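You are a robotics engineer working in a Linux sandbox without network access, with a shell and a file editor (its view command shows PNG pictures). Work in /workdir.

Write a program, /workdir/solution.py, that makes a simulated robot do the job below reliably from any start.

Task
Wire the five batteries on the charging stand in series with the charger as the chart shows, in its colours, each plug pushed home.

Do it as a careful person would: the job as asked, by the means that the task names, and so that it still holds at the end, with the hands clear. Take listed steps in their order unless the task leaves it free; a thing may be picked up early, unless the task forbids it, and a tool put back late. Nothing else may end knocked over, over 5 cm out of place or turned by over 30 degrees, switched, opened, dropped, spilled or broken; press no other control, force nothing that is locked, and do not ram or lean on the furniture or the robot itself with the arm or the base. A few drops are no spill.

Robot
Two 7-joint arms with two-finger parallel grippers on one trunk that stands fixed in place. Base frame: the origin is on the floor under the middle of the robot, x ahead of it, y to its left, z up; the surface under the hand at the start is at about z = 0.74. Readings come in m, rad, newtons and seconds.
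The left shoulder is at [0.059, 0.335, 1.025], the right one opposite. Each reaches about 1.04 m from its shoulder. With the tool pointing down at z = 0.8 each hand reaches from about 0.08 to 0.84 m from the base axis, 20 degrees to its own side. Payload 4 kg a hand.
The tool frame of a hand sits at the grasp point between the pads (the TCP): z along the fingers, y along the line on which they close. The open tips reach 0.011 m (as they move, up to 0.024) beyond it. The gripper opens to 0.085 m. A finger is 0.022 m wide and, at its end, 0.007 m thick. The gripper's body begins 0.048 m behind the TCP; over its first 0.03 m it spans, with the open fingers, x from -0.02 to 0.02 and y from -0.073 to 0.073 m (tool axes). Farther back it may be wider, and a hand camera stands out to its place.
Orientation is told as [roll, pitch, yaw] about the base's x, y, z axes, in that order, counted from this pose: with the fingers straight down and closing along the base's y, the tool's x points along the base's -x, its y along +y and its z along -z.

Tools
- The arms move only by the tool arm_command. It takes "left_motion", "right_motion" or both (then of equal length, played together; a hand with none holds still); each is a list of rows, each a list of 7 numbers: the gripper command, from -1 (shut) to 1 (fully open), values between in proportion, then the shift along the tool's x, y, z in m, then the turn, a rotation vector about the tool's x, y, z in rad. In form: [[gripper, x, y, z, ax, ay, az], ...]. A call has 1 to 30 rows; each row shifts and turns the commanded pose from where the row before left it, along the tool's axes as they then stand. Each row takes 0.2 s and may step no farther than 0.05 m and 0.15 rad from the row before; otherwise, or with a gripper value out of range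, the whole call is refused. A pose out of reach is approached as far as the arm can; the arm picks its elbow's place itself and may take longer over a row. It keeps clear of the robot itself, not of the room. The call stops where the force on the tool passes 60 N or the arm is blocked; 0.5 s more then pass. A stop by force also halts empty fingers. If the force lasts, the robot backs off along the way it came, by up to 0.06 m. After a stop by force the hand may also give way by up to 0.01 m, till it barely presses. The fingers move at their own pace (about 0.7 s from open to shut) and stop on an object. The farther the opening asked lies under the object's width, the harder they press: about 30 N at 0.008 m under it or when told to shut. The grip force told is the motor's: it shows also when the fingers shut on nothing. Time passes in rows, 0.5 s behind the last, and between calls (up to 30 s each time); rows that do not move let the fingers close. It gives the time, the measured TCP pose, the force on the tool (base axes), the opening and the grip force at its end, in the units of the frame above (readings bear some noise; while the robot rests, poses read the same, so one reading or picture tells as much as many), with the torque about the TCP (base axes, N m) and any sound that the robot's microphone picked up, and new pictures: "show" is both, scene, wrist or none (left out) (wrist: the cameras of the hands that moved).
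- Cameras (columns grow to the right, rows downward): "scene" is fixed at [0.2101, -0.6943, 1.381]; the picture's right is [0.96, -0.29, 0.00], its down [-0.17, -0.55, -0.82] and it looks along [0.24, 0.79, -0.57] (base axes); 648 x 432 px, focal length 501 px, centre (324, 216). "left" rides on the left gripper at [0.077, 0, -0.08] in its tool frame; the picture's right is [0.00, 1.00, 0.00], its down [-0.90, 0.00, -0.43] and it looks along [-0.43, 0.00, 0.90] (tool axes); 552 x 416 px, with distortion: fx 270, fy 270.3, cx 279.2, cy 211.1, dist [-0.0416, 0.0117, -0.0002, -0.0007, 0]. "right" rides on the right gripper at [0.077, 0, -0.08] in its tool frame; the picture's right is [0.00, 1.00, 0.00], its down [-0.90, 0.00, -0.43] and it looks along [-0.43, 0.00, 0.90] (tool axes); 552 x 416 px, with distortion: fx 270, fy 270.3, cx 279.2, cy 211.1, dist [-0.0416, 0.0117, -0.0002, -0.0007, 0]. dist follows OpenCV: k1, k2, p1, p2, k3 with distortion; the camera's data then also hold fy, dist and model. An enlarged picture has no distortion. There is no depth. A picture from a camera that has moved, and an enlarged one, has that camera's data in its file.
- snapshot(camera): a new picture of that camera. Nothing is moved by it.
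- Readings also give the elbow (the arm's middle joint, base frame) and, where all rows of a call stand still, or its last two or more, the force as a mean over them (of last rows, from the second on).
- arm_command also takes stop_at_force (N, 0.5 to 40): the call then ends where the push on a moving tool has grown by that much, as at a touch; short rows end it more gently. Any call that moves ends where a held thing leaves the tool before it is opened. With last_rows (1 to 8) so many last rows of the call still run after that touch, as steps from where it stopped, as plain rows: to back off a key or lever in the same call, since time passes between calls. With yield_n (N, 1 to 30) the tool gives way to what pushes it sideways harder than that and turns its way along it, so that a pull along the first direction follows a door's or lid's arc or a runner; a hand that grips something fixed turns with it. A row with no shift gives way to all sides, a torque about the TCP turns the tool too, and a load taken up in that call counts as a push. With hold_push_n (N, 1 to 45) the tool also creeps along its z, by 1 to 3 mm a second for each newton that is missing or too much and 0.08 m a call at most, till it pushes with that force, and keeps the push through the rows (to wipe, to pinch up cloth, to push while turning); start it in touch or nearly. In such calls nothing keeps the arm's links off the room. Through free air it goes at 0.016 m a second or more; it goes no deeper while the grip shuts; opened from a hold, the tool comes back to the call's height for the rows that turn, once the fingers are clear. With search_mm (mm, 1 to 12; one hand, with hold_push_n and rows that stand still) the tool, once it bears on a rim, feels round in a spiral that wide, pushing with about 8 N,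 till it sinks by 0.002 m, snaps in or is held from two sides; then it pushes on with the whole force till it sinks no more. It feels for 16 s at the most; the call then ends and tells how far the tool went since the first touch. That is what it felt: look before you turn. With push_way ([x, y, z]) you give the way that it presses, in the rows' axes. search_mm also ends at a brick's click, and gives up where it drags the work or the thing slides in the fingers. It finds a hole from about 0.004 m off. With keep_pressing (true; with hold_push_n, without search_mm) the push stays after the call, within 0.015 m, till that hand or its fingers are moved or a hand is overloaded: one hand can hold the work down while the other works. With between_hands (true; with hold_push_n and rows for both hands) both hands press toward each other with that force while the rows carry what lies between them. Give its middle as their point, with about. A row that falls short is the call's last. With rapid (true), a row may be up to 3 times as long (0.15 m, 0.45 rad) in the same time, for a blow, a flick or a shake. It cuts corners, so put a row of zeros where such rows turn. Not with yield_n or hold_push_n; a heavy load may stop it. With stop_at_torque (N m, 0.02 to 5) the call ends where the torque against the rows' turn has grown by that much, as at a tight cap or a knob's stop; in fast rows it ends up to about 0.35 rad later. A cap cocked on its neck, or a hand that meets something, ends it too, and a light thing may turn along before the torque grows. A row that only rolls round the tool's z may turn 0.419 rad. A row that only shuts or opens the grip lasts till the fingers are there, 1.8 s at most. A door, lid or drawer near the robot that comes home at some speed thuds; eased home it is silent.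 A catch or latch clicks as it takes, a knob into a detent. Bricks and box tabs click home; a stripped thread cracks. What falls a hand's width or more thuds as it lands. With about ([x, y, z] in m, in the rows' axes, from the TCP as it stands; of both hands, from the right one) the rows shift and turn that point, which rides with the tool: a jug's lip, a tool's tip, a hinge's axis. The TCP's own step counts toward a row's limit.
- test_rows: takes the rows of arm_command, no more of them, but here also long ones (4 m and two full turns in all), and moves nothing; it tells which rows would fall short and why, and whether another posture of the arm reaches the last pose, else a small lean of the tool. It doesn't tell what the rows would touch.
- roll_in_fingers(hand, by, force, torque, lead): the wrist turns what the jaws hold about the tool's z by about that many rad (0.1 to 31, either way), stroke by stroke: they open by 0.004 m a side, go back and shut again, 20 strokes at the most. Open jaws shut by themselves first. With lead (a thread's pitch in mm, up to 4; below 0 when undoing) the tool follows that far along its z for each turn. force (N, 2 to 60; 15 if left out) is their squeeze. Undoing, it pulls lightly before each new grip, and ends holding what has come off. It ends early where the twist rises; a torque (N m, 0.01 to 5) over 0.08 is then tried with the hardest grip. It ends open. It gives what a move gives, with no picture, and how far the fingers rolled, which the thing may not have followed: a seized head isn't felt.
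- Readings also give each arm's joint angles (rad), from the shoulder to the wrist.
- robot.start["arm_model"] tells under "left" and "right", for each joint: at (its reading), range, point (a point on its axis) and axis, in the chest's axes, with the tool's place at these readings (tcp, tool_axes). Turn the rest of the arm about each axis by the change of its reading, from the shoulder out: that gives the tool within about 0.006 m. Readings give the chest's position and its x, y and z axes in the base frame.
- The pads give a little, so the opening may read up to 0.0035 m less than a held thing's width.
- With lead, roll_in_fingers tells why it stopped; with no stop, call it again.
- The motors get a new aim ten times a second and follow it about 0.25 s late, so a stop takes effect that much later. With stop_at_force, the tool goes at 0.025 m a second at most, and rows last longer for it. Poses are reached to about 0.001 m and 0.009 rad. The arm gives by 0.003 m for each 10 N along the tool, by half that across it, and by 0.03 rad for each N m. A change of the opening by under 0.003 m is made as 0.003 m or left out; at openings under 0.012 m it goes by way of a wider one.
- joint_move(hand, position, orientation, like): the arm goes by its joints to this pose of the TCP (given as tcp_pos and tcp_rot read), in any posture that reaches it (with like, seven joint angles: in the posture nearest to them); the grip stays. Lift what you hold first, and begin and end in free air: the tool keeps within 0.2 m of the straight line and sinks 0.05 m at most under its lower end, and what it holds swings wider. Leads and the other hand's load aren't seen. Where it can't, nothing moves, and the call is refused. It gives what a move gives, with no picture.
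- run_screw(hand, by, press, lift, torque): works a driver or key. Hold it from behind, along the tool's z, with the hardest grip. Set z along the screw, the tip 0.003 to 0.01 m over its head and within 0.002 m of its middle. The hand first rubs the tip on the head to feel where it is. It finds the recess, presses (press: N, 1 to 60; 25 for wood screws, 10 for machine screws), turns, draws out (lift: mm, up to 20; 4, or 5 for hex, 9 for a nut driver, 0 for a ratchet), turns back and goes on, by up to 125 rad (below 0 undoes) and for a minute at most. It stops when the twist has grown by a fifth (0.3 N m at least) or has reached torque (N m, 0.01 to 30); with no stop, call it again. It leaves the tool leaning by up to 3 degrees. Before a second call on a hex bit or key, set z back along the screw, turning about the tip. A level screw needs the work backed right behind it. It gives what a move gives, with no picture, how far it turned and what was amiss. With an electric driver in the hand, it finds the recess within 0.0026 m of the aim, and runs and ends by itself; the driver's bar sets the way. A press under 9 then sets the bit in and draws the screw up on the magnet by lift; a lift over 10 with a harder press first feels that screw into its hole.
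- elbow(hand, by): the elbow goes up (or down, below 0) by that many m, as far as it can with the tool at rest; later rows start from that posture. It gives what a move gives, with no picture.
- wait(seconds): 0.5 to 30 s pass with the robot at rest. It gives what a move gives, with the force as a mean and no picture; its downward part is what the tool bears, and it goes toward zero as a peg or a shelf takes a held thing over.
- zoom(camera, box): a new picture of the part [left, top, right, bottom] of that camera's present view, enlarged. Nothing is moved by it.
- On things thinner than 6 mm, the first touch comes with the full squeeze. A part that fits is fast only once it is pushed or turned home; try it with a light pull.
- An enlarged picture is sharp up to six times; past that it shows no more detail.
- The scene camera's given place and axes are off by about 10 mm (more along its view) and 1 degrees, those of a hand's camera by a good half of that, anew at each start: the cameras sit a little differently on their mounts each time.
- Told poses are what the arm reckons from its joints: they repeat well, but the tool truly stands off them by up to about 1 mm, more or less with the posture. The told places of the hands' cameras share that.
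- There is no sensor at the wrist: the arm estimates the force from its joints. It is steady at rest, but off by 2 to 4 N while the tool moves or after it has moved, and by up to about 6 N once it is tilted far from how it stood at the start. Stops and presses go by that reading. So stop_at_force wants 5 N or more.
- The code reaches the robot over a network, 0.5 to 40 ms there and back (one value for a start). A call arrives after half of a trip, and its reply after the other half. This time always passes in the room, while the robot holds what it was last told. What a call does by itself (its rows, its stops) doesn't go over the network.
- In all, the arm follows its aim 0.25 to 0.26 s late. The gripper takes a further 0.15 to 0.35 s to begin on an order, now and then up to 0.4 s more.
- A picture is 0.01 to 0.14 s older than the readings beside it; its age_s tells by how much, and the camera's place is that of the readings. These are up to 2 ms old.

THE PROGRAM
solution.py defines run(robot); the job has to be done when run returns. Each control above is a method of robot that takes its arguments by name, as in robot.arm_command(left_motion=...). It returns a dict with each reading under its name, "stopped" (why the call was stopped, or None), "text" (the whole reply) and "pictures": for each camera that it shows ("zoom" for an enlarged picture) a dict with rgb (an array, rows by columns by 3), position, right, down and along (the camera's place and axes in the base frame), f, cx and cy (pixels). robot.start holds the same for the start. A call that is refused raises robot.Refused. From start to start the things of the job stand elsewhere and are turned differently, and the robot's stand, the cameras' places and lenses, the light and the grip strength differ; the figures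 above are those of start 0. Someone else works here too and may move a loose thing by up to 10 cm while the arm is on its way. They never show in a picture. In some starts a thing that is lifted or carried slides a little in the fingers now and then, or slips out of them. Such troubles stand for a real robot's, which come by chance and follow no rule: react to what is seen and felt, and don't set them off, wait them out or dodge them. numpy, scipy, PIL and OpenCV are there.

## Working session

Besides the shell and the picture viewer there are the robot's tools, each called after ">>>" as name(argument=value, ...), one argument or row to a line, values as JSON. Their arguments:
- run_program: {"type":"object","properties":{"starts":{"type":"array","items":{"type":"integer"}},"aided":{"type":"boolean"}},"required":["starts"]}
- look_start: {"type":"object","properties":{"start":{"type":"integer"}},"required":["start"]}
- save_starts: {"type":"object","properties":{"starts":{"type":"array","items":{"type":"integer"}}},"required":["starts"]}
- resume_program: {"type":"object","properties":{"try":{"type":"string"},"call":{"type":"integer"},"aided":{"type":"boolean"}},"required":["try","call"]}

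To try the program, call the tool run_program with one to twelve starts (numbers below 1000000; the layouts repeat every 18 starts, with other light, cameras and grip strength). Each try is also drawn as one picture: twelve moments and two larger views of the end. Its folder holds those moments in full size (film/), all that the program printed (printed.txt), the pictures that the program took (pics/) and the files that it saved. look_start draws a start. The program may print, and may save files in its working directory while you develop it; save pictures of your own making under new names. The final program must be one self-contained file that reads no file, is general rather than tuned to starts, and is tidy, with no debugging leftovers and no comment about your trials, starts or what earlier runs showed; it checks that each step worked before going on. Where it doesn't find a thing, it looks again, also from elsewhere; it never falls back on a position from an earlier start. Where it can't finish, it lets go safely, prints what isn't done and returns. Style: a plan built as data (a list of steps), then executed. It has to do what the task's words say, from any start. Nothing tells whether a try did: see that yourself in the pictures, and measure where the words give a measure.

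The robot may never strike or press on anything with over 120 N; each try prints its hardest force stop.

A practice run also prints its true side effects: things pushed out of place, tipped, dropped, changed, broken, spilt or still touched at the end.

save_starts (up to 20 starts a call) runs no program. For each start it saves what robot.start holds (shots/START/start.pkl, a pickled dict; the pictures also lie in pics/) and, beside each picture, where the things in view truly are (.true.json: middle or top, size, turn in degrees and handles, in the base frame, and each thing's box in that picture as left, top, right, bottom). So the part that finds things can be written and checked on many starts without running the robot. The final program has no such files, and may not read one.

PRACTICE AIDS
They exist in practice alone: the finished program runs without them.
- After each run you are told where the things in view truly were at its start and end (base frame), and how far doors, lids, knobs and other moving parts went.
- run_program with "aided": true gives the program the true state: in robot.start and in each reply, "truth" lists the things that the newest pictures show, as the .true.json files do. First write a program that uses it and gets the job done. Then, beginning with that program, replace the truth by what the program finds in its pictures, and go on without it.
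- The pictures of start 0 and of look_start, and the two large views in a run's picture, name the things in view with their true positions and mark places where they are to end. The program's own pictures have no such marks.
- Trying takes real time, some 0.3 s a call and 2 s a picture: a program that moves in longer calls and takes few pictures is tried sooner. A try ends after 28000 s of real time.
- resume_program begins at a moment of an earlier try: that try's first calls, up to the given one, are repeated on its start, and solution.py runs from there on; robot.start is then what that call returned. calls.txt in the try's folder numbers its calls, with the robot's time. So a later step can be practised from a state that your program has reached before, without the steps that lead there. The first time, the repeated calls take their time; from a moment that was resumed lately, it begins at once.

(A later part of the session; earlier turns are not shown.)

```bash
cd /workdir && cat src/40_leads.py
```

```text
# ---------------------------------------------------------------- plugs and cables

def box_corners(xs, ys, zs):
    return np.array(list(itertools.product(xs, ys, zs)), float)


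def silhouette(view, solids):
    """The mask of the convex solids, each given by its corners."""
    mask = np.zeros(view.rgb.shape[:2], np.uint8)
    for corners in solids:
        pairs = np.array(list(itertools.combinations(corners, 2)))
        share = np.linspace(0, 1, 21)[:, None, None]
        points = (pairs[:, 0] * share + pairs[:, 1] * (1 - share)).reshape(-1, 3)
        points = points[(points - view.position) @ view.axes[:, 2] > 0.012]
        if len(points) > 2:
            cv2.fillConvexPoly(mask, cv2.convexHull(view.project(points).astype(np.int32)), 1)
    return mask > 0


def finger_solids(opening, pad=0.0):
    """The fingers and their links as convex solids in the tool's frame."""
    solids, wide = [], FINGER_HALF_WIDTH + pad
    tip = TIP_REACH - 0.012 * (opening / FULL_OPENING) ** 3
    for side in (1, -1):
        inner, outer = side * (opening / 2 - pad), side * (opening / 2 + 0.0075 + pad)
        solids.append(box_corners([-wide, wide], [inner, outer], [tip - 0.04, tip + pad]))
        solids.append(np.vstack([box_corners([-wide - 0.003, wide + 0.003], [inner, outer + side * 0.004], [tip - 0.04, tip - 0.022]),
                                 box_corners([-wide, wide], [outer + side * 0.02], [tip - 0.05]),
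                                 box_corners([-wide, wide], [side * (0.062 + 0.14 * opening)], [-0.07]),
                                 box_corners([-0.021, 0.021], [side * 0.004, side * 0.04], [-0.045, -0.07])]))
    return solids


def stand_solid(stand):
    return np.array([stand.at(*c) for c in box_corners([-0.014, 0.18], [-0.34, 0.34], [0.0, STAND_HEIGHT])])


def read_colours(view, stand, white=None):
    """Give the view its maps: how much each pixel is of a lead's colour or brass, and where that can be told.

    The table's own colour counts as white. A close view of a held plug is given that white from outside.
    """
    rgb = cv2.GaussianBlur(view.rgb.astype(np.float32), (0, 0), 0.6)
    at, axes = view.tool
    fingers = silhouette(view, [at + solid @ axes.T for solid in finger_solids(view.opening, 0.001)])
    behind = silhouette(view, [stand_solid(stand)])
    grid = np.stack(np.meshgrid(np.arange(0, rgb.shape[1], 4), np.arange(0, rgb.shape[0], 4)), -1)
    ground = stand.local(view.on_level(grid, stand.table))
    bare = (ground[..., 0] > -0.27) & (ground[..., 0] < -0.02) & (abs(ground[..., 1]) < 0.5) & ~(fingers | behind)[::4, ::4]
    view.white = np.median(rgb[::4, ::4][bare], axis=0) if white is None else white
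    red, green, blue = np.moveaxis(rgb / view.white, -1, 0)
    light = np.maximum(np.maximum(red, green), blue)
    size = int(0.034 * view.f / (view.position[2] - stand.table)) | 1 if white is None else 19
    surround = cv2.morphologyEx(np.minimum(np.minimum(red, green), blue), cv2.MORPH_CLOSE, np.ones((size, size), np.uint8))
    if white is not None:
        surround = np.full_like(surround, 0.75)
    redness = (red - green) / (red + green + 0.1)
    maps = {"red": ramp(redness, 0.14, 0.40),
            "blue": ramp((blue - red) / (blue + red + 0.1), 0.10, 0.42) * ramp(blue, 0.25, 0.45),
            "brass": ramp((green - blue) / (green + blue + 0.1), 0.07, 0.30) * (1 - ramp(redness, 0.25, 0.40))}
    coloured = np.maximum.reduce(list(maps.values()))
    dark = ramp(1 - light / np.maximum(surround, 0.05), 0.28, 0.54)
    gloss = cv2.getStructuringElement(cv2.MORPH_ELLIPSE, (size // 6 | 1,) * 2)
    maps["black"] = cv2.morphologyEx(dark * (1 - coloured), cv2.MORPH_CLOSE, gloss) * (1 - coloured)
    anything = np.maximum(coloured, maps["black"])
    view.maps = {}
    for colour in COLOURS:
        known = ~fingers if colour != "black" else ~fingers & ~behind & (surround > 0.4)
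        other = np.clip(anything - maps[colour] - maps["brass"], 0, 1) * ~behind
        view.maps[colour] = np.dstack([maps[colour] * known, maps["brass"] * ~fingers, other * known, known]).astype(np.float32)
    return view


@dataclass(eq=False)
class Plug:
    """A plug by the middle of its barrel's front and the way its pin points."""
    colour: str
    front: np.ndarray
    way: np.ndarray
    score: float = 1.0
    socket: int = None

    @property
    def middle(self):
        return self.front - self.way * BARREL_LENGTH / 2

    @property
    def tail(self):
        return self.front - self.way * (BARREL_LENGTH + BOOT_LENGTH)

    @property
    def yaw(self):
        return float(np.arctan2(self.way[1], self.way[0]))

    @property
    def pitch(self):
        return float(np.arcsin(self.way[2]))


@dataclass(eq=False)
class Lead:
    colour: str
    plugs: tuple
    path: np.ndarray = field(repr=False)
    margin: float = 0.0

    @property
    def anchored(self):
        return any(plug.socket is not None for plug in self.plugs)

    def other(self, plug):
        return self.plugs[plug is self.plugs[0]]

    def path_from(self, plug):
        return self.path if plug is self.plugs[0] else self.path[::-1]


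def plug_probes(margin):
    """Points just inside and outside a plug's outline: along, across, the lean of its round ends, then
    what should be seen there (colour, brass) and the weight of each."""
    probes, radius, length = [], BARREL_RADIUS, BARREL_LENGTH
    for along, side in itertools.product(np.linspace(-0.024, -0.004, 5), (1, -1)):
        probes += [(along, side * (radius - margin), 0, 1, 0, 1, 0), (along, side * (radius + margin), 0, 0, 0, 0.6, 0)]
    probes += [(along, 0, 0, 1, 0, 1, 0) for along in (-0.007, -0.014, -0.021, -0.032, -0.037)]
    for side in (1, -1):
        probes += [(-margin, side * 0.004, 0.0057, 1, 0, 1, 0), (margin, side * 0.0052, 0.0047, 0, 0, 1, 0),
                   (-length + margin + 0.001, side * 0.0052, -0.004, 1, 0, 0.6, 0),
                   (-length - 0.001 - 1.5 * margin, side * (0.0046 + margin), -0.003, 0, 0, 0.6, 0),
                   (-0.036, side * (0.0033 + margin), 0, 0, 0, 0.6, 0)]
        probes += [(along, side * (PIN_RADIUS + margin), 0, 0, 0, 0.3, 0.5) for along in (0.011, 0.014)]
        probes += [(along, side * max(PIN_RADIUS - margin, 0), 0, 0, 1, 0, 0.8) for along in (0.011, 0.014)]
    probes += [(margin + 0.0005, 0, radius, 0, 1, 0, 1), (PIN_LENGTH - margin - 0.0005, 0, 0.001, 0, 1, 0, 1.5),
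               (PIN_LENGTH + margin, 0, 0.001, 0, 0, 0, 1.5)]
    return np.array(probes)


def plug_scores(views, colour, fronts, ways, margin, pin=True):
    """How well plugs at these places explain the views (1 at best), and how much of them was visible."""
    probes = plug_probes(margin)
    probes[:, 6] *= pin
    misfit, weight = 0.0, 0.0
    for view in views:
        ray = unit(fronts - view.position)
        across = np.cross(ways, ray)
        sine = np.maximum(np.linalg.norm(across, axis=1, keepdims=True), 0.35)
        along = probes[:, 0] + probes[:, 2] * abs((ways * ray).sum(1, keepdims=True)) / sine
        points = fronts[:, None] + along[..., None] * ways[:, None] + probes[:, 1, None] * unit(across)[:, None]
        own, brass, other, known = np.moveaxis(view.sample(view.maps[colour], points), -1, 0)
        hidden = 1 - 0.6 * other
        misfit = misfit + (probes[:, 5] * abs(own - probes[:, 3] * known * hidden)
                           + probes[:, 6] * abs(brass - probes[:, 4] * known * hidden) * known).sum(1)
        weight = weight + ((probes[:, 5] + probes[:, 6]) * known).sum(1)
    full = probes[:, 5:].sum()
    return 1 - (misfit + 0.1 * full * 0.5) / (weight + 0.1 * full) * 2, weight / full


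def climb(score, start, spread, rounds=7, count=250):
    """The best parameters near the start, found by sampling ever closer to the best ones so far."""
    random = np.random.default_rng(0)
    mean, root, best, best_score = np.array(start, float), np.diag(spread), None, -np.inf
    for _ in range(rounds):
        trials = mean + random.standard_normal((count, len(mean))) @ root.T
        trials[0] = mean
        scores = score(trials)
        elite = trials[np.argsort(-scores)[:count // 8]]
        if scores.max() > best_score:
            best, best_score = elite[0], float(scores.max())
        root = np.linalg.cholesky((elite - mean).T @ (elite - mean) / len(elite) + np.diag(np.square(spread)) * 1e-4)
        mean = elite.mean(0)
    return best, best_score


def resting_penalty(stand, fronts, ways):
    """Plugs cannot lie in the table, and they mostly lie flat on it."""
    rises = np.stack([fronts[:, 2], fronts[:, 2] - BARREL_LENGTH * ways[:, 2]]) - stand.table - BARREL_RADIUS
    return (np.maximum(-rises - 0.001, 0) * 30 + np.minimum(abs(rises), 0.004) * 2).sum(0)


def refine_plug(views, stand, plug, spread=0.002, margin=0.0018):
    def score(trials):
        ways = heading(trials[:, 3], trials[:, 4])
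        fronts = trials[:, :3] + ways * 0.010
        return plug_scores(views, plug.colour, fronts, ways, margin)[0] - resting_penalty(stand, fronts, ways)

    best, value = climb(score, [*(plug.front - plug.way * 0.010), plug.yaw, plug.pitch], np.array([1, 1, 1, 50, 50]) * spread)
    way = heading(best[3], best[4])
    return Plug(plug.colour, best[:3] + way * 0.010, way, value)


def plug_seeds(views, stand, colour, span):
    """Places where all views agree on a patch of this colour as thick as a barrel."""
    grain = 0.002
    inward, left = np.meshgrid(np.arange(-0.37, -0.004, grain), np.arange(span[0], span[1], grain), indexing="ij")
    plane = stand.at(0, 0, 0) + np.stack([inward, left, 0 * left], -1) @ stand.axes.T
    heights = np.r_[np.arange(0.007, 0.03, 0.005), np.arange(0.034, 0.10, 0.007)]
    disc = cv2.getStructuringElement(cv2.MORPH_ELLIPSE, (7, 7)).astype(np.float32)
    volume = []
    for height in heights:
        own, _, other, known = np.moveaxis(np.array([view.sample(view.maps[colour], plane + height * UP) for view in views]), -1, 0)
        hidden = np.clip(1.3 * other + own, 0, 0.85)
        agreed = np.minimum((np.maximum(own, hidden) + 1 - known).min(0), np.sort(own, axis=0)[-2])
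        volume.append(cv2.filter2D(agreed, -1, disc / disc.sum()) - height)
    volume = np.array(volume)
    peaks = np.argwhere((volume == ndimage.maximum_filter(volume, (5, 7, 7))) & (volume > 0.55))
    peaks = sorted(peaks, key=lambda p: -volume[tuple(p)])[:30]
    return [plane[i, j] + heights[k] * UP for k, i, j in peaks]


def pin_seen(views, plug):
    """How much of the plug's pin shows as brass, or may be hidden by another lead."""
    points = (plug.front + np.linspace(0.007, PIN_LENGTH - 0.002, 6)[:, None] * plug.way)[None]
    own, brass, other, known = np.array([view.sample(view.maps[plug.colour], points)[0] for view in views]).T
    return float(((brass + 0.25 * (other + own * (plug.colour != "black"))) * known).sum() / max(known.sum(), 1))


def gap_between(a, b):
    """The least distance between two sets of points."""
    return float(np.linalg.norm(a[:, None] - b[None], axis=2).min())


def barrel_line(plug):
    return plug.front - np.linspace(0.004, BARREL_LENGTH - 0.004, 6)[:, None] * plug.way


def find_plugs(views, stand, colour, span, known=()):
    """The loose plugs of this colour within a span along the stand, besides those known."""
    yaws, pitches, slides = [g.ravel() for g in np.meshgrid(np.arange(0, 2 * np.pi, 0.175), [0, 0.4, -0.4, -0.8, -1.2],
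                                                            np.arange(0.005, 0.025, 0.003))]
    ways, found = heading(yaws, pitches), []
    for seed in plug_seeds(views, stand, colour, span):
        if any(gap_between(barrel_line(plug), seed[None]) < 0.005 for plug in [*known, *found] if plug.score > 0.7):
            continue
        fronts = seed + ways * slides[:, None]
        scores = plug_scores(views, colour, fronts, ways, 0.0025)[0] - resting_penalty(stand, fronts, ways)
        if scores.max() > 0.15:
            found.append(refine_plug(views, stand, Plug(colour, fronts[scores.argmax()], ways[scores.argmax()])))
    plugs = []
    for plug in sorted(found, key=lambda p: -p.score):
        if plug.score > 0.4 and pin_seen(views, plug) > 0.2 and all(gap_between(barrel_line(plug), barrel_line(p)) > 0.010 for p in [*known, *plugs]):
            plugs.append(plug)
    return plugs


CABLE_STRIDE = 0.005


def cable_misfit(views, stand, colour, points):
    """How little the views speak for a cable of this colour at the points (0 at best)."""
    own, _, other, known = np.moveaxis(np.array([view.sample(view.maps[colour], points) for view in views]), -1, 0)
    missing = np.clip(known - 1.15 * own - 0.75 * other, 0, 1)
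    seen = known.sum(0)
    local = stand.local(points)
    in_stand = (local[..., 0] > 0) & (local[..., 2] < STAND_HEIGHT) & (abs(local[..., 1]) < 0.32)
    sunk = np.maximum(-local[..., 2], 0) * np.where(local[..., 0] > -0.28, 300, 10)
    unseen = np.clip(2.5 - seen, 0, 2) * (0.12 + 2 * abs(local[..., 2]))
    return (missing.max(0) + missing.sum(0) / np.maximum(seen, 1)) / 2 + unseen + sunk + 2 * in_stand


def trace_cable(views, stand, plug, ends, width=350):
    """Follow the cable from a plug by a beam search; gives the cost and path to each of the other plugs."""
    angles = np.r_[0, np.arange(6) * np.pi / 3, (np.arange(8) + 0.5) * np.pi / 4, 0, np.pi]
    bends = np.r_[0, [0.16] * 6, [0.36] * 8, 0.55, 0.55]
    points, ways, costs = plug.tail[None], -plug.way[None], np.zeros(1)
    history, best = [], {end: (np.inf, None) for end in ends}
    for step in range(1, int(CABLE_LENGTH * 1.06 / CABLE_STRIDE)):
        level = unit(np.cross(ways, UP + [0.01, 0.0, 0.0]))
        sideways = np.cos(angles)[:, None] * level[:, None] + np.sin(angles)[:, None] * np.cross(level, ways)[:, None]
        new_ways = np.cos(bends)[:, None] * ways[:, None] + np.sin(bends)[:, None] * sideways
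        new_points = points[:, None] + CABLE_STRIDE * new_ways
        new_costs = costs[:, None] + cable_misfit(views, stand, plug.colour, new_points) + 0.9 * bends ** 2
        new_costs = (new_costs + 0.15 * new_ways[..., 2] ** 2).ravel()
        new_points, new_ways = new_points.reshape(-1, 3), new_ways.reshape(-1, 3)
        to_go = np.min([np.linalg.norm(new_points - end.tail, axis=1) for end in ends], axis=0) if ends else 0.0
        order = np.argsort(new_costs + np.maximum(to_go + step * CABLE_STRIDE - CABLE_LENGTH, 0) / 0.004)[:width * 10]
        cells = np.c_[new_points[order] / [0.003, 0.002, 0.003], new_ways[order] * 3].round().astype(np.int64)
        keep = order[np.sort(np.unique(cells @ 499 ** np.arange(6), return_index=True)[1])[:width]]
        points, ways, costs = new_points[keep], new_ways[keep], new_costs[keep]
        history.append((points, keep // len(bends)))
        for end in ends if step * CABLE_STRIDE > CABLE_LENGTH * 0.9 else ():
            total = (costs + np.linalg.norm(points - end.tail, axis=1) / 0.004 + 4 * (1 - ways @ end.way)
                     + ((step * CABLE_STRIDE - CABLE_LENGTH) / 0.008) ** 2)
            if total.min() < best[end][0]:
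                index, path = total.argmin(), []
                for layer, parents in reversed(history):
                    path.append(layer[index])
                    index = parents[index]
                best[end] = float(total.min()), np.array([plug.tail] + path[::-1])
    return best


UNJOINED_COST = {"red": 90.0, "blue": 45.0, "black": 90.0}    # high where a colour has only one lead


def pairings(plugs):
    """All ways to join some of the plugs in pairs; of two seated plugs none is joined to the other."""
    if len(plugs) < 2:
        yield []
        return
    first, rest = plugs[0], plugs[1:]
    yield from pairings(rest)
    for other in rest:
        if first.socket is None or other.socket is None:
            for pairs in pairings([plug for plug in rest if plug is not other]):
                yield [(first, other)] + pairs


def join_plugs(views, stand, plugs, earlier):
    """The leads that best explain these plugs of one colour, each with its margin over any other pairing.

    Two plugs that lie where the two ends of one lead lay earlier are likely to be that lead.
    """
    plugs = sorted(plugs, key=lambda plug: -plug.score)[:9]
    if len(plugs) < 2:
        return []
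    traces = {plug: trace_cable(views, stand, plug, [end for end in plugs if end is not plug]) for plug in plugs}

    def cost(a, b):
        low, high = sorted([traces[a][b][0], traces[b][a][0]])
        unmoved = any(all(min(np.linalg.norm(p.middle - q.middle) for q in lead.plugs) < 0.008 for p in (a, b)) for lead in earlier)
        doubt = sum(40 * max(0.7 - p.score, 0.0) - 15 * (p.socket is not None) for p in (a, b))
        return low + 0.3 * min(high - low, 15) + doubt - 20 * unmoved - UNJOINED_COST[a.colour]

    costs = {pair: cost(*pair) for pair in itertools.combinations(plugs, 2)}
    ranked = sorted(((sum(costs[pair] for pair in pairs), pairs) for pairs in pairings(plugs)), key=lambda option: option[0])
    leads = []
    for a, b in ranked[0][1]:
        rival = next(total for total, pairs in ranked if (a, b) not in pairs)
        path = traces[a][b][1] if traces[a][b][0] < traces[b][a][0] else traces[b][a][1][::-1]
        leads.append(Lead(a.colour, (a, b), path, rival - ranked[0][0]))
    return leads


@dataclass
class Scene:
    """What one survey showed."""
    stand: Stand
    views: list
    plugs: list
    leads: list

    def lead_of(self, plug):
        return next((lead for lead in self.leads if plug in lead.plugs), None)

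    def in_socket(self, index):
        return next((plug for plug in self.plugs if plug.socket == index), None)

    def free_leads(self, colour):
        return [lead for lead in self.leads if lead.colour == colour and not lead.anchored]

    def obstacles(self, without):
        """All that lies around but this plug, as balls: their middles, radii and how hard they are to push aside."""
        balls = [np.zeros((0, 5))]
        for plug in self.plugs:
            for start, end, radius in [] if plug is without else [(-0.037, -0.029, 0.0038), (-0.023, -0.005, BARREL_RADIUS),
                                                                 (0.002, 0.016, PIN_RADIUS)]:
                line = plug.front + np.arange(start, end + 0.001, 0.003)[:, None] * plug.way
                balls.append(np.c_[line, np.tile([radius, 3.0 if radius == BARREL_RADIUS else 1.5], (len(line), 1))])
        for lead in self.leads:
            path = lead.path_from(without)[4:] if without in lead.plugs else lead.path
            line = np.vstack([path, (path[1:] + path[:-1]) / 2])
            balls.append(np.c_[line, np.tile([CABLE_RADIUS, 1.0], (len(line), 1))])
        return np.vstack(balls)

    def covered_to(self, plug):
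        """How far along its cable a plug's lead last passes under a plugged-in one: 0 at the plug, None if nowhere."""
        lead = self.lead_of(plug)
        loops = np.vstack([np.zeros((0, 3))] + [other.path for other in self.leads if other.anchored and other is not lead])
        body = plug.front + np.arange(PIN_LENGTH, -0.036, -0.005)[:, None] * plug.way
        cable = lead.path_from(plug)[:None if lead.anchored else len(lead.path) // 2]
        lengths = np.r_[np.zeros(len(body)), CABLE_STRIDE * np.arange(len(cable))]
        offsets = loops[None] - np.vstack([body, cable])[:, None]
        under = (np.linalg.norm(offsets[..., :2], axis=2) < np.where(lengths > 0, 0.005, 0.012)[:, None]) & (offsets[..., 2] > 0.006)
        return float(lengths[under.any(1)].max()) if under.any() else None

    def room_map(self, lead):
        """A function that tells for points how far they are, seen from above, from the stand and the loops of
        other plugged-in leads, and how far from any other lead."""
        def cells(points):
            return np.clip((self.stand.local(points)[..., :2] + [0.5, 0.7]) / 0.002, 0, [299, 699]).round().astype(np.int32)

        loops, clutter = np.ones((2, 700, 300), np.uint8)
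        cv2.fillConvexPoly(loops, cv2.convexHull(cells(stand_solid(self.stand))), 0)
        for other in self.leads:
            if other is not lead:
                line = cells(np.vstack([other.plugs[0].front, other.path, other.plugs[1].front]))
                cv2.polylines(clutter, [line], False, 0)
                if other.anchored:
                    cv2.fillPoly(loops, [line], 0)
        for plug in self.plugs:
            if lead is None or plug not in lead.plugs or plug.socket is not None:
                line = cells(np.array([plug.front + PIN_LENGTH * plug.way, plug.tail]))
                cv2.polylines(clutter if plug.socket is None else loops, [line], False, 0, 5)
        maps = 0.002 * np.array([cv2.distanceTransform(m, cv2.DIST_L2, 5) for m in (loops, np.minimum(loops, clutter))])
        return lambda points: maps[:, cells(points)[..., 1], cells(points)[..., 0]]


def read_scene(views, stand, seated, mates, span, earlier=()):
    """The plugs and leads within a span along the stand.

    `seated` gives the colour in each filled socket, `mates` the socket that each one is wired to.
    """
    plugs, leads = [], []
    for colour in COLOURS:
        home = {k: Plug(colour, stand.socket(k), stand.inward, 1.0, k) for k, c in seated.items()
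                if c == colour and any(span[0] < SOCKET_Y[j] < span[1] for j in (k, mates[k]))}
        loose = find_plugs(views, stand, colour, span, list(home.values()))
        plugs += [*home.values(), *loose]
        leads += join_plugs(views, stand, [plug for k, plug in home.items() if mates[k] not in home] + loose, earlier)
        for a, b in [(home[k], home[mates[k]]) for k in home if k < mates[k] and mates[k] in home]:
            leads.append(Lead(colour, (a, b), trace_cable(views, stand, a, [b])[b][1]))
    return Scene(stand, views, plugs, leads)


def socket_gap(views, stand, colour, socket):
    """How far a plug of this colour stands out from being home in the socket, or None if none is seen there."""
    gaps = np.arange(-0.003, 0.0171, 0.0005)
    scores, _ = plug_scores(views, colour, stand.socket(socket) - np.outer(gaps, stand.inward),
                            np.tile(stand.inward, (len(gaps), 1)), 0.0014, pin=False)
    return float(gaps[scores.argmax()]) if scores.max() > 0.35 else None
```

```bash
cd /workdir && sed -i 's/self.use(HANDS\[left < 0\])/self.use(HANDS[int(left < 0)])/' src/60_job.py && cat dev/build.sh && ls dev && cat dev/t2.py dev/log.py 2>/dev/null; dev/build.sh t2
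```

```text
#!/bin/bash
cd /workdir; cat src/*.py > dev/lib.py
if [ -n "$1" ]; then cat dev/lib.py dev/log.py dev/$1.py > solution.py; else cp dev/lib.py solution.py; fi
python3 -m py_compile solution.py
ba0.py
ba1.py
base.py
build.sh
cal0.npy
e1.py
e2.py
e3.py
e4.py
e5.py
e6.py
geo.py
lib.py
log.py
mont.py
o1.py
o2.py
o3.py
o4.py
o5.py
o6.py
o7.py
off.py
t1.py
t2.py
import traceback
def _f(p): return '%s%s(%.3f,%.3f,%.3f y%d p%d s%.2f)'%(p.colour[:3],'',*p.front,np.degrees(p.yaw),np.degrees(p.pitch),p.score) if p.socket is None else '@%d'%p.socket
EX={'scenes':[],'held':[],'gaps':[],'joints':[]}; JOB=[None]; LINES=[]; NCALL=[0]
def P(*a):
    LINES.append('[%4.0fs c%d v%d] '%(JOB[0].rig.reading['time'],NCALL[0],len(LOG))+' '.join(map(str,a)))
_print=print
def print(*a): P('PRINT',*a); _print(*a)
def wrapf(owner,name,before=None,after=None):
    f=owner[name] if isinstance(owner,dict) else getattr(owner,name)
    def g(*a,**k):
        if before: before(*a,**k)
        t=time.process_time(); r=f(*a,**k)
        if after: after(r,time.process_time()-t,*a,**k)
        return r
    owner.__setitem__(name,g) if isinstance(owner,dict) else setattr(owner,name,g)
G=globals()
def _scene(r,t,views,stand,seated,mates,span,earlier=()):
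    EX['scenes'].append(dict(views=[v.n for v in views],seated=dict(seated),span=span,mates=mates,earlier=[[(p.colour,p.front,p.way) for p in l.plugs] for l in earlier]))
    P('scene%d'%(len(EX['scenes'])-1),'%.1fs'%t,' | '.join(_f(l.plugs[0])+'-'+_f(l.plugs[1])+' m%.0f'%l.margin for l in r.leads if any(p.socket is None for p in l.plugs)),'LONE',[_f(p) for p in r.plugs if not r.lead_of(p)])
wrapf(G,'read_scene',after=_scene)
wrapf(G,'share_out',after=lambda r,t,plan,sc:P('plan',[(s.colour,s.sockets,round(s.near,2)) for s in plan]))
wrapf(G,'find_stand',after=lambda r,t,rig:(EX.update(stand=(r.middle,r.yaw,r.plus),mount=rig.mount_error),P('stand',r.middle,round(r.yaw,4))))
def _held(r,t,view,held):
    EX['held'].append(dict(view=view.n,white=view.white,held=(held.colour,held.front,held.way)))
    P('held%d'%(len(EX['held'])-1),held.colour,'dtip',np.round((r.front+.018*r.way-held.front-.018*held.way)*1e3,1),'dtilt %.3f dyaw %.3f score %.2f'%(hold_tilt(r)-hold_tilt(held),r.way[1],r.score))
wrapf(G,'see_held',after=_held)
wrapf(G,'socket_gap',after=lambda r,t,views,stand,c,k:(EX['gaps'].append(([v.n for v in views],c,k)),P('gap',k,c,r if r is None else round(r*1e3,1))))
def _choice(r,t,s,step,sc):
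    if r is None: return P('CHOICE none')
    p,k,g=r; cov=sc.covered_to(p)
    if isinstance(g,Tug): P('TUG %.1fs'%t,_f(p),'->',k,g.hand,'cov',cov,'pinch',g.pose[0],'pull',g.pull,'yaw %.2f cost %.2f'%(outward_yaw(g.hand,g.pose[1]),g.cost))
    else: P('MOVE %.1fs'%t,_f(p),'->',k,g.hand,'cov',cov,'tilt %.2f back %.3f w %.3f sh %.4f rev %d dir %d cost %.2f'%(g.tilt,g.back,g.width,g.shift,g.reverse,g.direct,g.cost))
wrapf(Job,'choose',after=_choice)
wrapf(Job,'spot_again',after=lambda r,t,s,p:P('again',np.round((r.front-p.front)*1e3,1),'%.2f %.2f'%(r.yaw-p.yaw,r.score)))
wrapf(Job,'insert',after=lambda r,t,*a:P('inserted snap',r))
wrapf(Job,'press_home',after=lambda r,t,s,k,g:P('PRESSED',k,'snap',r))
wrapf(Job,'lay_down',after=lambda r,t,*a:P('LAID'))
def _mv(r,t,s,h,*poses,**k):
    off=poses and not s.is_at(h,poses[-1])
    EX['joints'].append((NCALL[0],h,s.reading[h+'_joint angles'],s.reading[h+'_elbow'],s.pose(h),strain(h,s.pose(h))))
    if k.get('pressing') or not r or off or s.heard or k.get('width')==0 or 'hold_push_n' in k:
        P('  mv' if k.get('pressing') or k.get('width')==0 else '  ODD',h[0],'err',np.round((s.pose(h)[0]-(poses[-1][0] if poses else s.aim[h][0]))*1e3,1),'F',s.force(h),'op',s.opening(h),'gf',s.reading[h+'_grasp_force'],(s.reading['stopped'] or '')[:70],s.heard,s.reading[h+'_joint angles'] if off and not k.get('pressing') else '')
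    if 'search_mm' in k: P('SEARCH',s.reading['text'][:400].replace('\n',' / '))
wrapf(Rig,'move',after=_mv)
class Count:
    def __init__(s,r): s._r=r; s.start=r.start; s.Refused=r.Refused
    def __getattr__(s,n):
        f=getattr(s._r,n)
        def g(*a,**k):
            NCALL[0]+=1
            if n=='joint_move': P('JOINTMOVE',k['hand'],JOB[0].rig.reading[k['hand']+'_joint angles'])
            return f(*a,**k)
        return g
_init=Job.__init__
def _i(s,r): JOB[0]=s; _init(s,r)
Job.__init__=_i
MAIN=[run]
def run(robot):
    t=time.time()
    try: MAIN[0](Count(robot))
    except Exception: P(traceback.format_exc()); _print(traceback.format_exc()[-600:])
    finally:
        P('real',round(time.time()-t)); _print('real',round(time.time()-t))
        open('log.txt','w').write('\n'.join(LINES)+'\n'); pickle.dump((LOG,EX),open('log.pkl','wb'))
# ---- dev logging
import pickle, time
np.set_printoptions(precision=4,suppress=True,linewidth=170)
LOG=[]; TAG=['']
_view=Rig.view
def view(self,hand,box=None):
    pic=self.picture(hand,box)
    v=View(pic,hand,self.mount_error[hand],self.pose(hand),self.opening(hand))
    v.n=len(LOG)
    LOG.append(dict(tag=TAG[0],args=(pic,hand,self.mount_error[hand].copy(),self.pose(hand),self.opening(hand)),box=box,time=self.reading['time']))
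    return v
Rig.view=view
```

>>> run_program(
  starts=[0,1,2,3],
)

```text
start 0: the program ran to its end; ended at 670 s after 401 calls; force stops 0; side effects: none; picture: runs/011_start0/film.png
truly, at the start (base frame, m): red lead middle [0.326, 0.207, 0.743]; red plug middle [0.42, 0.239, 0.747], turned -81.0 degrees; red plug middle [0.424, 0.21, 0.747], turned -77.0 degrees; blue lead middle [0.262, 0.2, 0.745]; blue plug middle [0.344, 0.258, 0.747], turned -66.0 degrees; blue plug middle [0.362, 0.211, 0.747], turned -73.0 degrees; blue lead middle [0.392, 0.082, 0.743]; blue plug middle [0.491, 0.098, 0.747], turned -93.0 degrees; blue plug middle [0.488, 0.056, 0.747], turned -93.0 degrees; blue lead middle [0.319, -0.042, 0.743]; blue plug middle [0.408, 0.003, 0.747], turned -74.0 degrees; blue plug middle [0.419, -0.038, 0.747], turned -78.0 degrees; blue lead middle [0.318, -0.215, 0.743]; blue plug middle [0.418, -0.22, 0.747], turned -105.0 degrees; blue plug middle [0.407, -0.26, 0.747], turned -105.0 degrees; black lead middle [0.29, -0.159, 0.746]
truly, at the end (base frame, m): red lead middle [0.436, 0.269, 0.787]; red plug middle [0.53, 0.32, 0.802], turned -90.0 degrees; red plug middle [0.53, 0.234, 0.802], turned -90.0 degrees; blue lead middle [0.434, 0.17, 0.786]; blue plug middle [0.53, 0.198, 0.802], turned -91.0 degrees; blue plug middle [0.53, 0.146, 0.802], turned -90.0 degrees; blue lead middle [0.435, 0.065, 0.785]; blue plug middle [0.53, 0.11, 0.802], turned -90.0 degrees; blue plug middle [0.53, 0.022, 0.802], turned -90.0 degrees; blue lead middle [0.435, 0.015, 0.786]; blue plug middle [0.53, 0.058, 0.802], turned -90.0 degrees; blue plug middle [0.53, -0.03, 0.802], turned -89.0 degrees; blue lead middle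 [0.435, -0.109, 0.785]; blue plug middle [0.53, -0.066, 0.802], turned -90.0 degrees; blue plug middle [0.53, -0.154, 0.802], turned -90.0 degrees; black lead middle [0.452, -0.182, 0.807]
All twelve plugs are home, wired as the chart shows.
real 635

start 1: the program ran to its end; ended at 980 s after 575 calls; force stops 0; side effects: none; picture: runs/011_start1/film.png
truly, at the start (base frame, m): red lead middle [0.421, 0.141, 0.743]; red plug middle [0.516, 0.113, 0.747], turned -118.0 degrees; red plug middle [0.497, 0.076, 0.747], turned -118.0 degrees; blue lead middle [0.397, 0.264, 0.743]; blue plug middle [0.497, 0.26, 0.747], turned -104.0 degrees; blue plug middle [0.486, 0.22, 0.747], turned -104.0 degrees; blue lead middle [0.414, 0.052, 0.743]; blue plug middle [0.508, 0.019, 0.747], turned -122.0 degrees; blue plug middle [0.486, -0.017, 0.747], turned -122.0 degrees; blue lead middle [0.41, -0.072, 0.743]; blue plug middle [0.504, -0.107, 0.747], turned -123.0 degrees; blue plug middle [0.481, -0.142, 0.747], turned -123.0 degrees; blue lead middle [0.442, -0.358, 0.743]; blue plug middle [0.515, -0.29, 0.747], turned -59.0 degrees; blue plug middle [0.536, -0.326, 0.747], turned -59.0 degrees; black lead middle [0.344, -0.216, 0.743]
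truly, at the end (base frame, m): red lead middle [0.495, 0.177, 0.784]; red plug middle [0.58, 0.22, 0.802], turned -90.0 degrees; red plug middle [0.576, 0.134, 0.802], turned -89.0 degrees; blue lead middle [0.484, 0.071, 0.787]; blue plug middle [0.58, 0.098, 0.802], turned -90.0 degrees; blue plug middle [0.58, 0.046, 0.802], turned -90.0 degrees; blue lead middle [0.485, -0.035, 0.785]; blue plug middle [0.58, 0.01, 0.802], turned -90.0 degrees; blue plug middle [0.58, -0.078, 0.802], turned -90.0 degrees; blue lead middle [0.487, -0.079, 0.788]; blue plug middle [0.58, -0.042, 0.802], turned -90.0 degrees; blue plug middle [0.58, -0.13, 0.802], turned -90.0 degrees; blue lead middle [0.484, -0.213, 0.782]; blue plug middle [0.576, -0.166, 0.802], turned -90.0 degrees; blue plug middle [0.58, -0.254, 0.802], turned -90.0 degrees; black lead middle [0.5, -0.273, 0.792]
Not done: the blue plug is not home in minus of battery 4; the red plug is not home in plus of battery 1.
real 821

start 2: the program ran to its end; ended at 2702 s after 1574 calls; force stops 0; side effects: none; picture: runs/011_start2/film.png
truly, at the start (base frame, m): red lead middle [0.365, 0.01, 0.743]; red plug middle [0.454, 0.054, 0.747], turned -76.0 degrees; red plug middle [0.464, 0.013, 0.747], turned -76.0 degrees; blue lead middle [0.413, 0.177, 0.743]; blue plug middle [0.509, 0.149, 0.747], turned -119.0 degrees; blue plug middle [0.488, 0.112, 0.747], turned -119.0 degrees; blue lead middle [0.364, -0.08, 0.746]; blue plug middle [0.443, -0.034, 0.749], turned 130.0 degrees; blue plug middle [0.46, -0.059, 0.747], turned 96.0 degrees; blue lead middle [0.424, -0.146, 0.743]; blue plug middle [0.524, -0.149, 0.747], turned -101.0 degrees; blue plug middle [0.514,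 -0.188, 0.747], turned -104.0 degrees; blue lead middle [0.36, -0.404, 0.746]; blue plug middle [0.456, -0.407, 0.747], turned 95.0 degrees; blue plug middle [0.449, -0.435, 0.749], turned 61.0 degrees; black lead middle [0.417, -0.294, 0.743]
truly, at the end (base frame, m): red lead middle [0.487, 0.125, 0.781]; red plug middle [0.58, 0.17, 0.802], turned -90.0 degrees; red plug middle [0.58, 0.084, 0.802], turned -90.0 degrees; blue lead middle [0.482, 0.024, 0.786]; blue plug middle [0.58, 0.048, 0.802], turned -91.0 degrees; blue plug middle [0.575, -0.004, 0.802], turned -91.0 degrees; blue lead middle [0.498, -0.134, 0.775]; blue plug middle [0.573, -0.129, 0.802], turned 92.0 degrees; blue plug middle [0.58, -0.18, 0.802], turned -90.0 degrees; blue lead middle [0.511, -0.104, 0.787]; blue plug middle [0.58, -0.041, 0.802], turned -89.0 degrees; blue plug middle [0.58, -0.092, 0.802], turned -91.0 degrees; blue lead middle [0.503, -0.26, 0.788]; blue plug middle [0.58, -0.304, 0.802], turned 89.0 degrees; blue plug middle [0.58, -0.216, 0.802], turned 90.0 degrees; black lead middle [0.421, -0.284, 0.743]
The blue plug for plus of battery 4: something is in the way of the fingers. Looking again.
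The blue plug for plus of battery 4: the fingers did not shut on the cable. Looking again.
The blue plug for plus of battery 4: the fingers did not shut on the cable. Looking again.
The blue plug for plus of battery 4: something is in the way of the fingers. Looking again.
The red plug for plus of the charger: the fingers did not shut on the cable. Looking again.
Not done: the blue plug is not home in minus of battery 2; the blue plug is not home in plus of battery 3; the blue plug is not home in minus of battery 3; the blue plug is not home in plus of battery 2; the black plug is not home in minus of battery 5; the black plug is not home in minus of the charger; the red plug is not home in plus of the charger; the red plug is not home in plus of battery 1.
real 2359

start 3: the program ran to its end; ended at 1557 s after 952 calls; force stops 0; side effects: none; picture: runs/011_start3/film.png
truly, at the start (base frame, m): red lead middle [0.416, 0.242, 0.743]; red plug middle [0.515, 0.246, 0.747], turned -99.0 degrees; red plug middle [0.508, 0.205, 0.747], turned -99.0 degrees; blue lead middle [0.328, 0.262, 0.744]; blue plug middle [0.428, 0.286, 0.747], turned -86.0 degrees; blue plug middle [0.423, 0.247, 0.747], turned -85.0 degrees; blue lead middle [0.408, 0.057, 0.743]; blue plug middle [0.501, 0.091, 0.747], turned -82.0 degrees; blue plug middle [0.507, 0.05, 0.747], turned -82.0 degrees; blue lead middle [0.433, -0.03, 0.743]; blue plug middle [0.531, -0.009, 0.747], turned -90.0 degrees; blue plug middle [0.531, -0.051, 0.747], turned -90.0 degrees; blue lead middle [0.417, -0.234, 0.743]; blue plug middle [0.504, -0.184, 0.747], turned -73.0 degrees; blue plug middle [0.516, -0.225, 0.747], turned -73.0 degrees; black lead middle [0.356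, -0.118, 0.743]
truly, at the end (base frame, m): red lead middle [0.498, 0.274, 0.779]; red plug middle [0.58, 0.32, 0.802], turned -90.0 degrees; red plug middle [0.58, 0.234, 0.802], turned -89.0 degrees; blue lead middle [0.484, 0.17, 0.786]; blue plug middle [0.58, 0.198, 0.802], turned -90.0 degrees; blue plug middle [0.58, 0.146, 0.802], turned -90.0 degrees; blue lead middle [0.483, 0.071, 0.785]; blue plug middle [0.58, 0.11, 0.802], turned -90.0 degrees; blue plug middle [0.575, 0.022, 0.802], turned -91.0 degrees; blue lead middle [0.48, 0.015, 0.785]; blue plug middle [0.575, 0.058, 0.802], turned -90.0 degrees; blue plug middle [0.574, -0.03, 0.801], turned -89.0 degrees; blue lead middle [0.482, -0.113, 0.786]; blue plug middle [0.574, -0.067, 0.802], turned -89.0 degrees; blue plug middle [0.58, -0.154, 0.802], turned -90.0 degrees; black lead middle [0.474, -0.126, 0.773]
Not done: the blue plug is not home in plus of battery 3; the blue plug is not home in plus of battery 4; the blue plug is not home in minus of battery 4; the black plug is not home in minus of the charger.
real 1259
```

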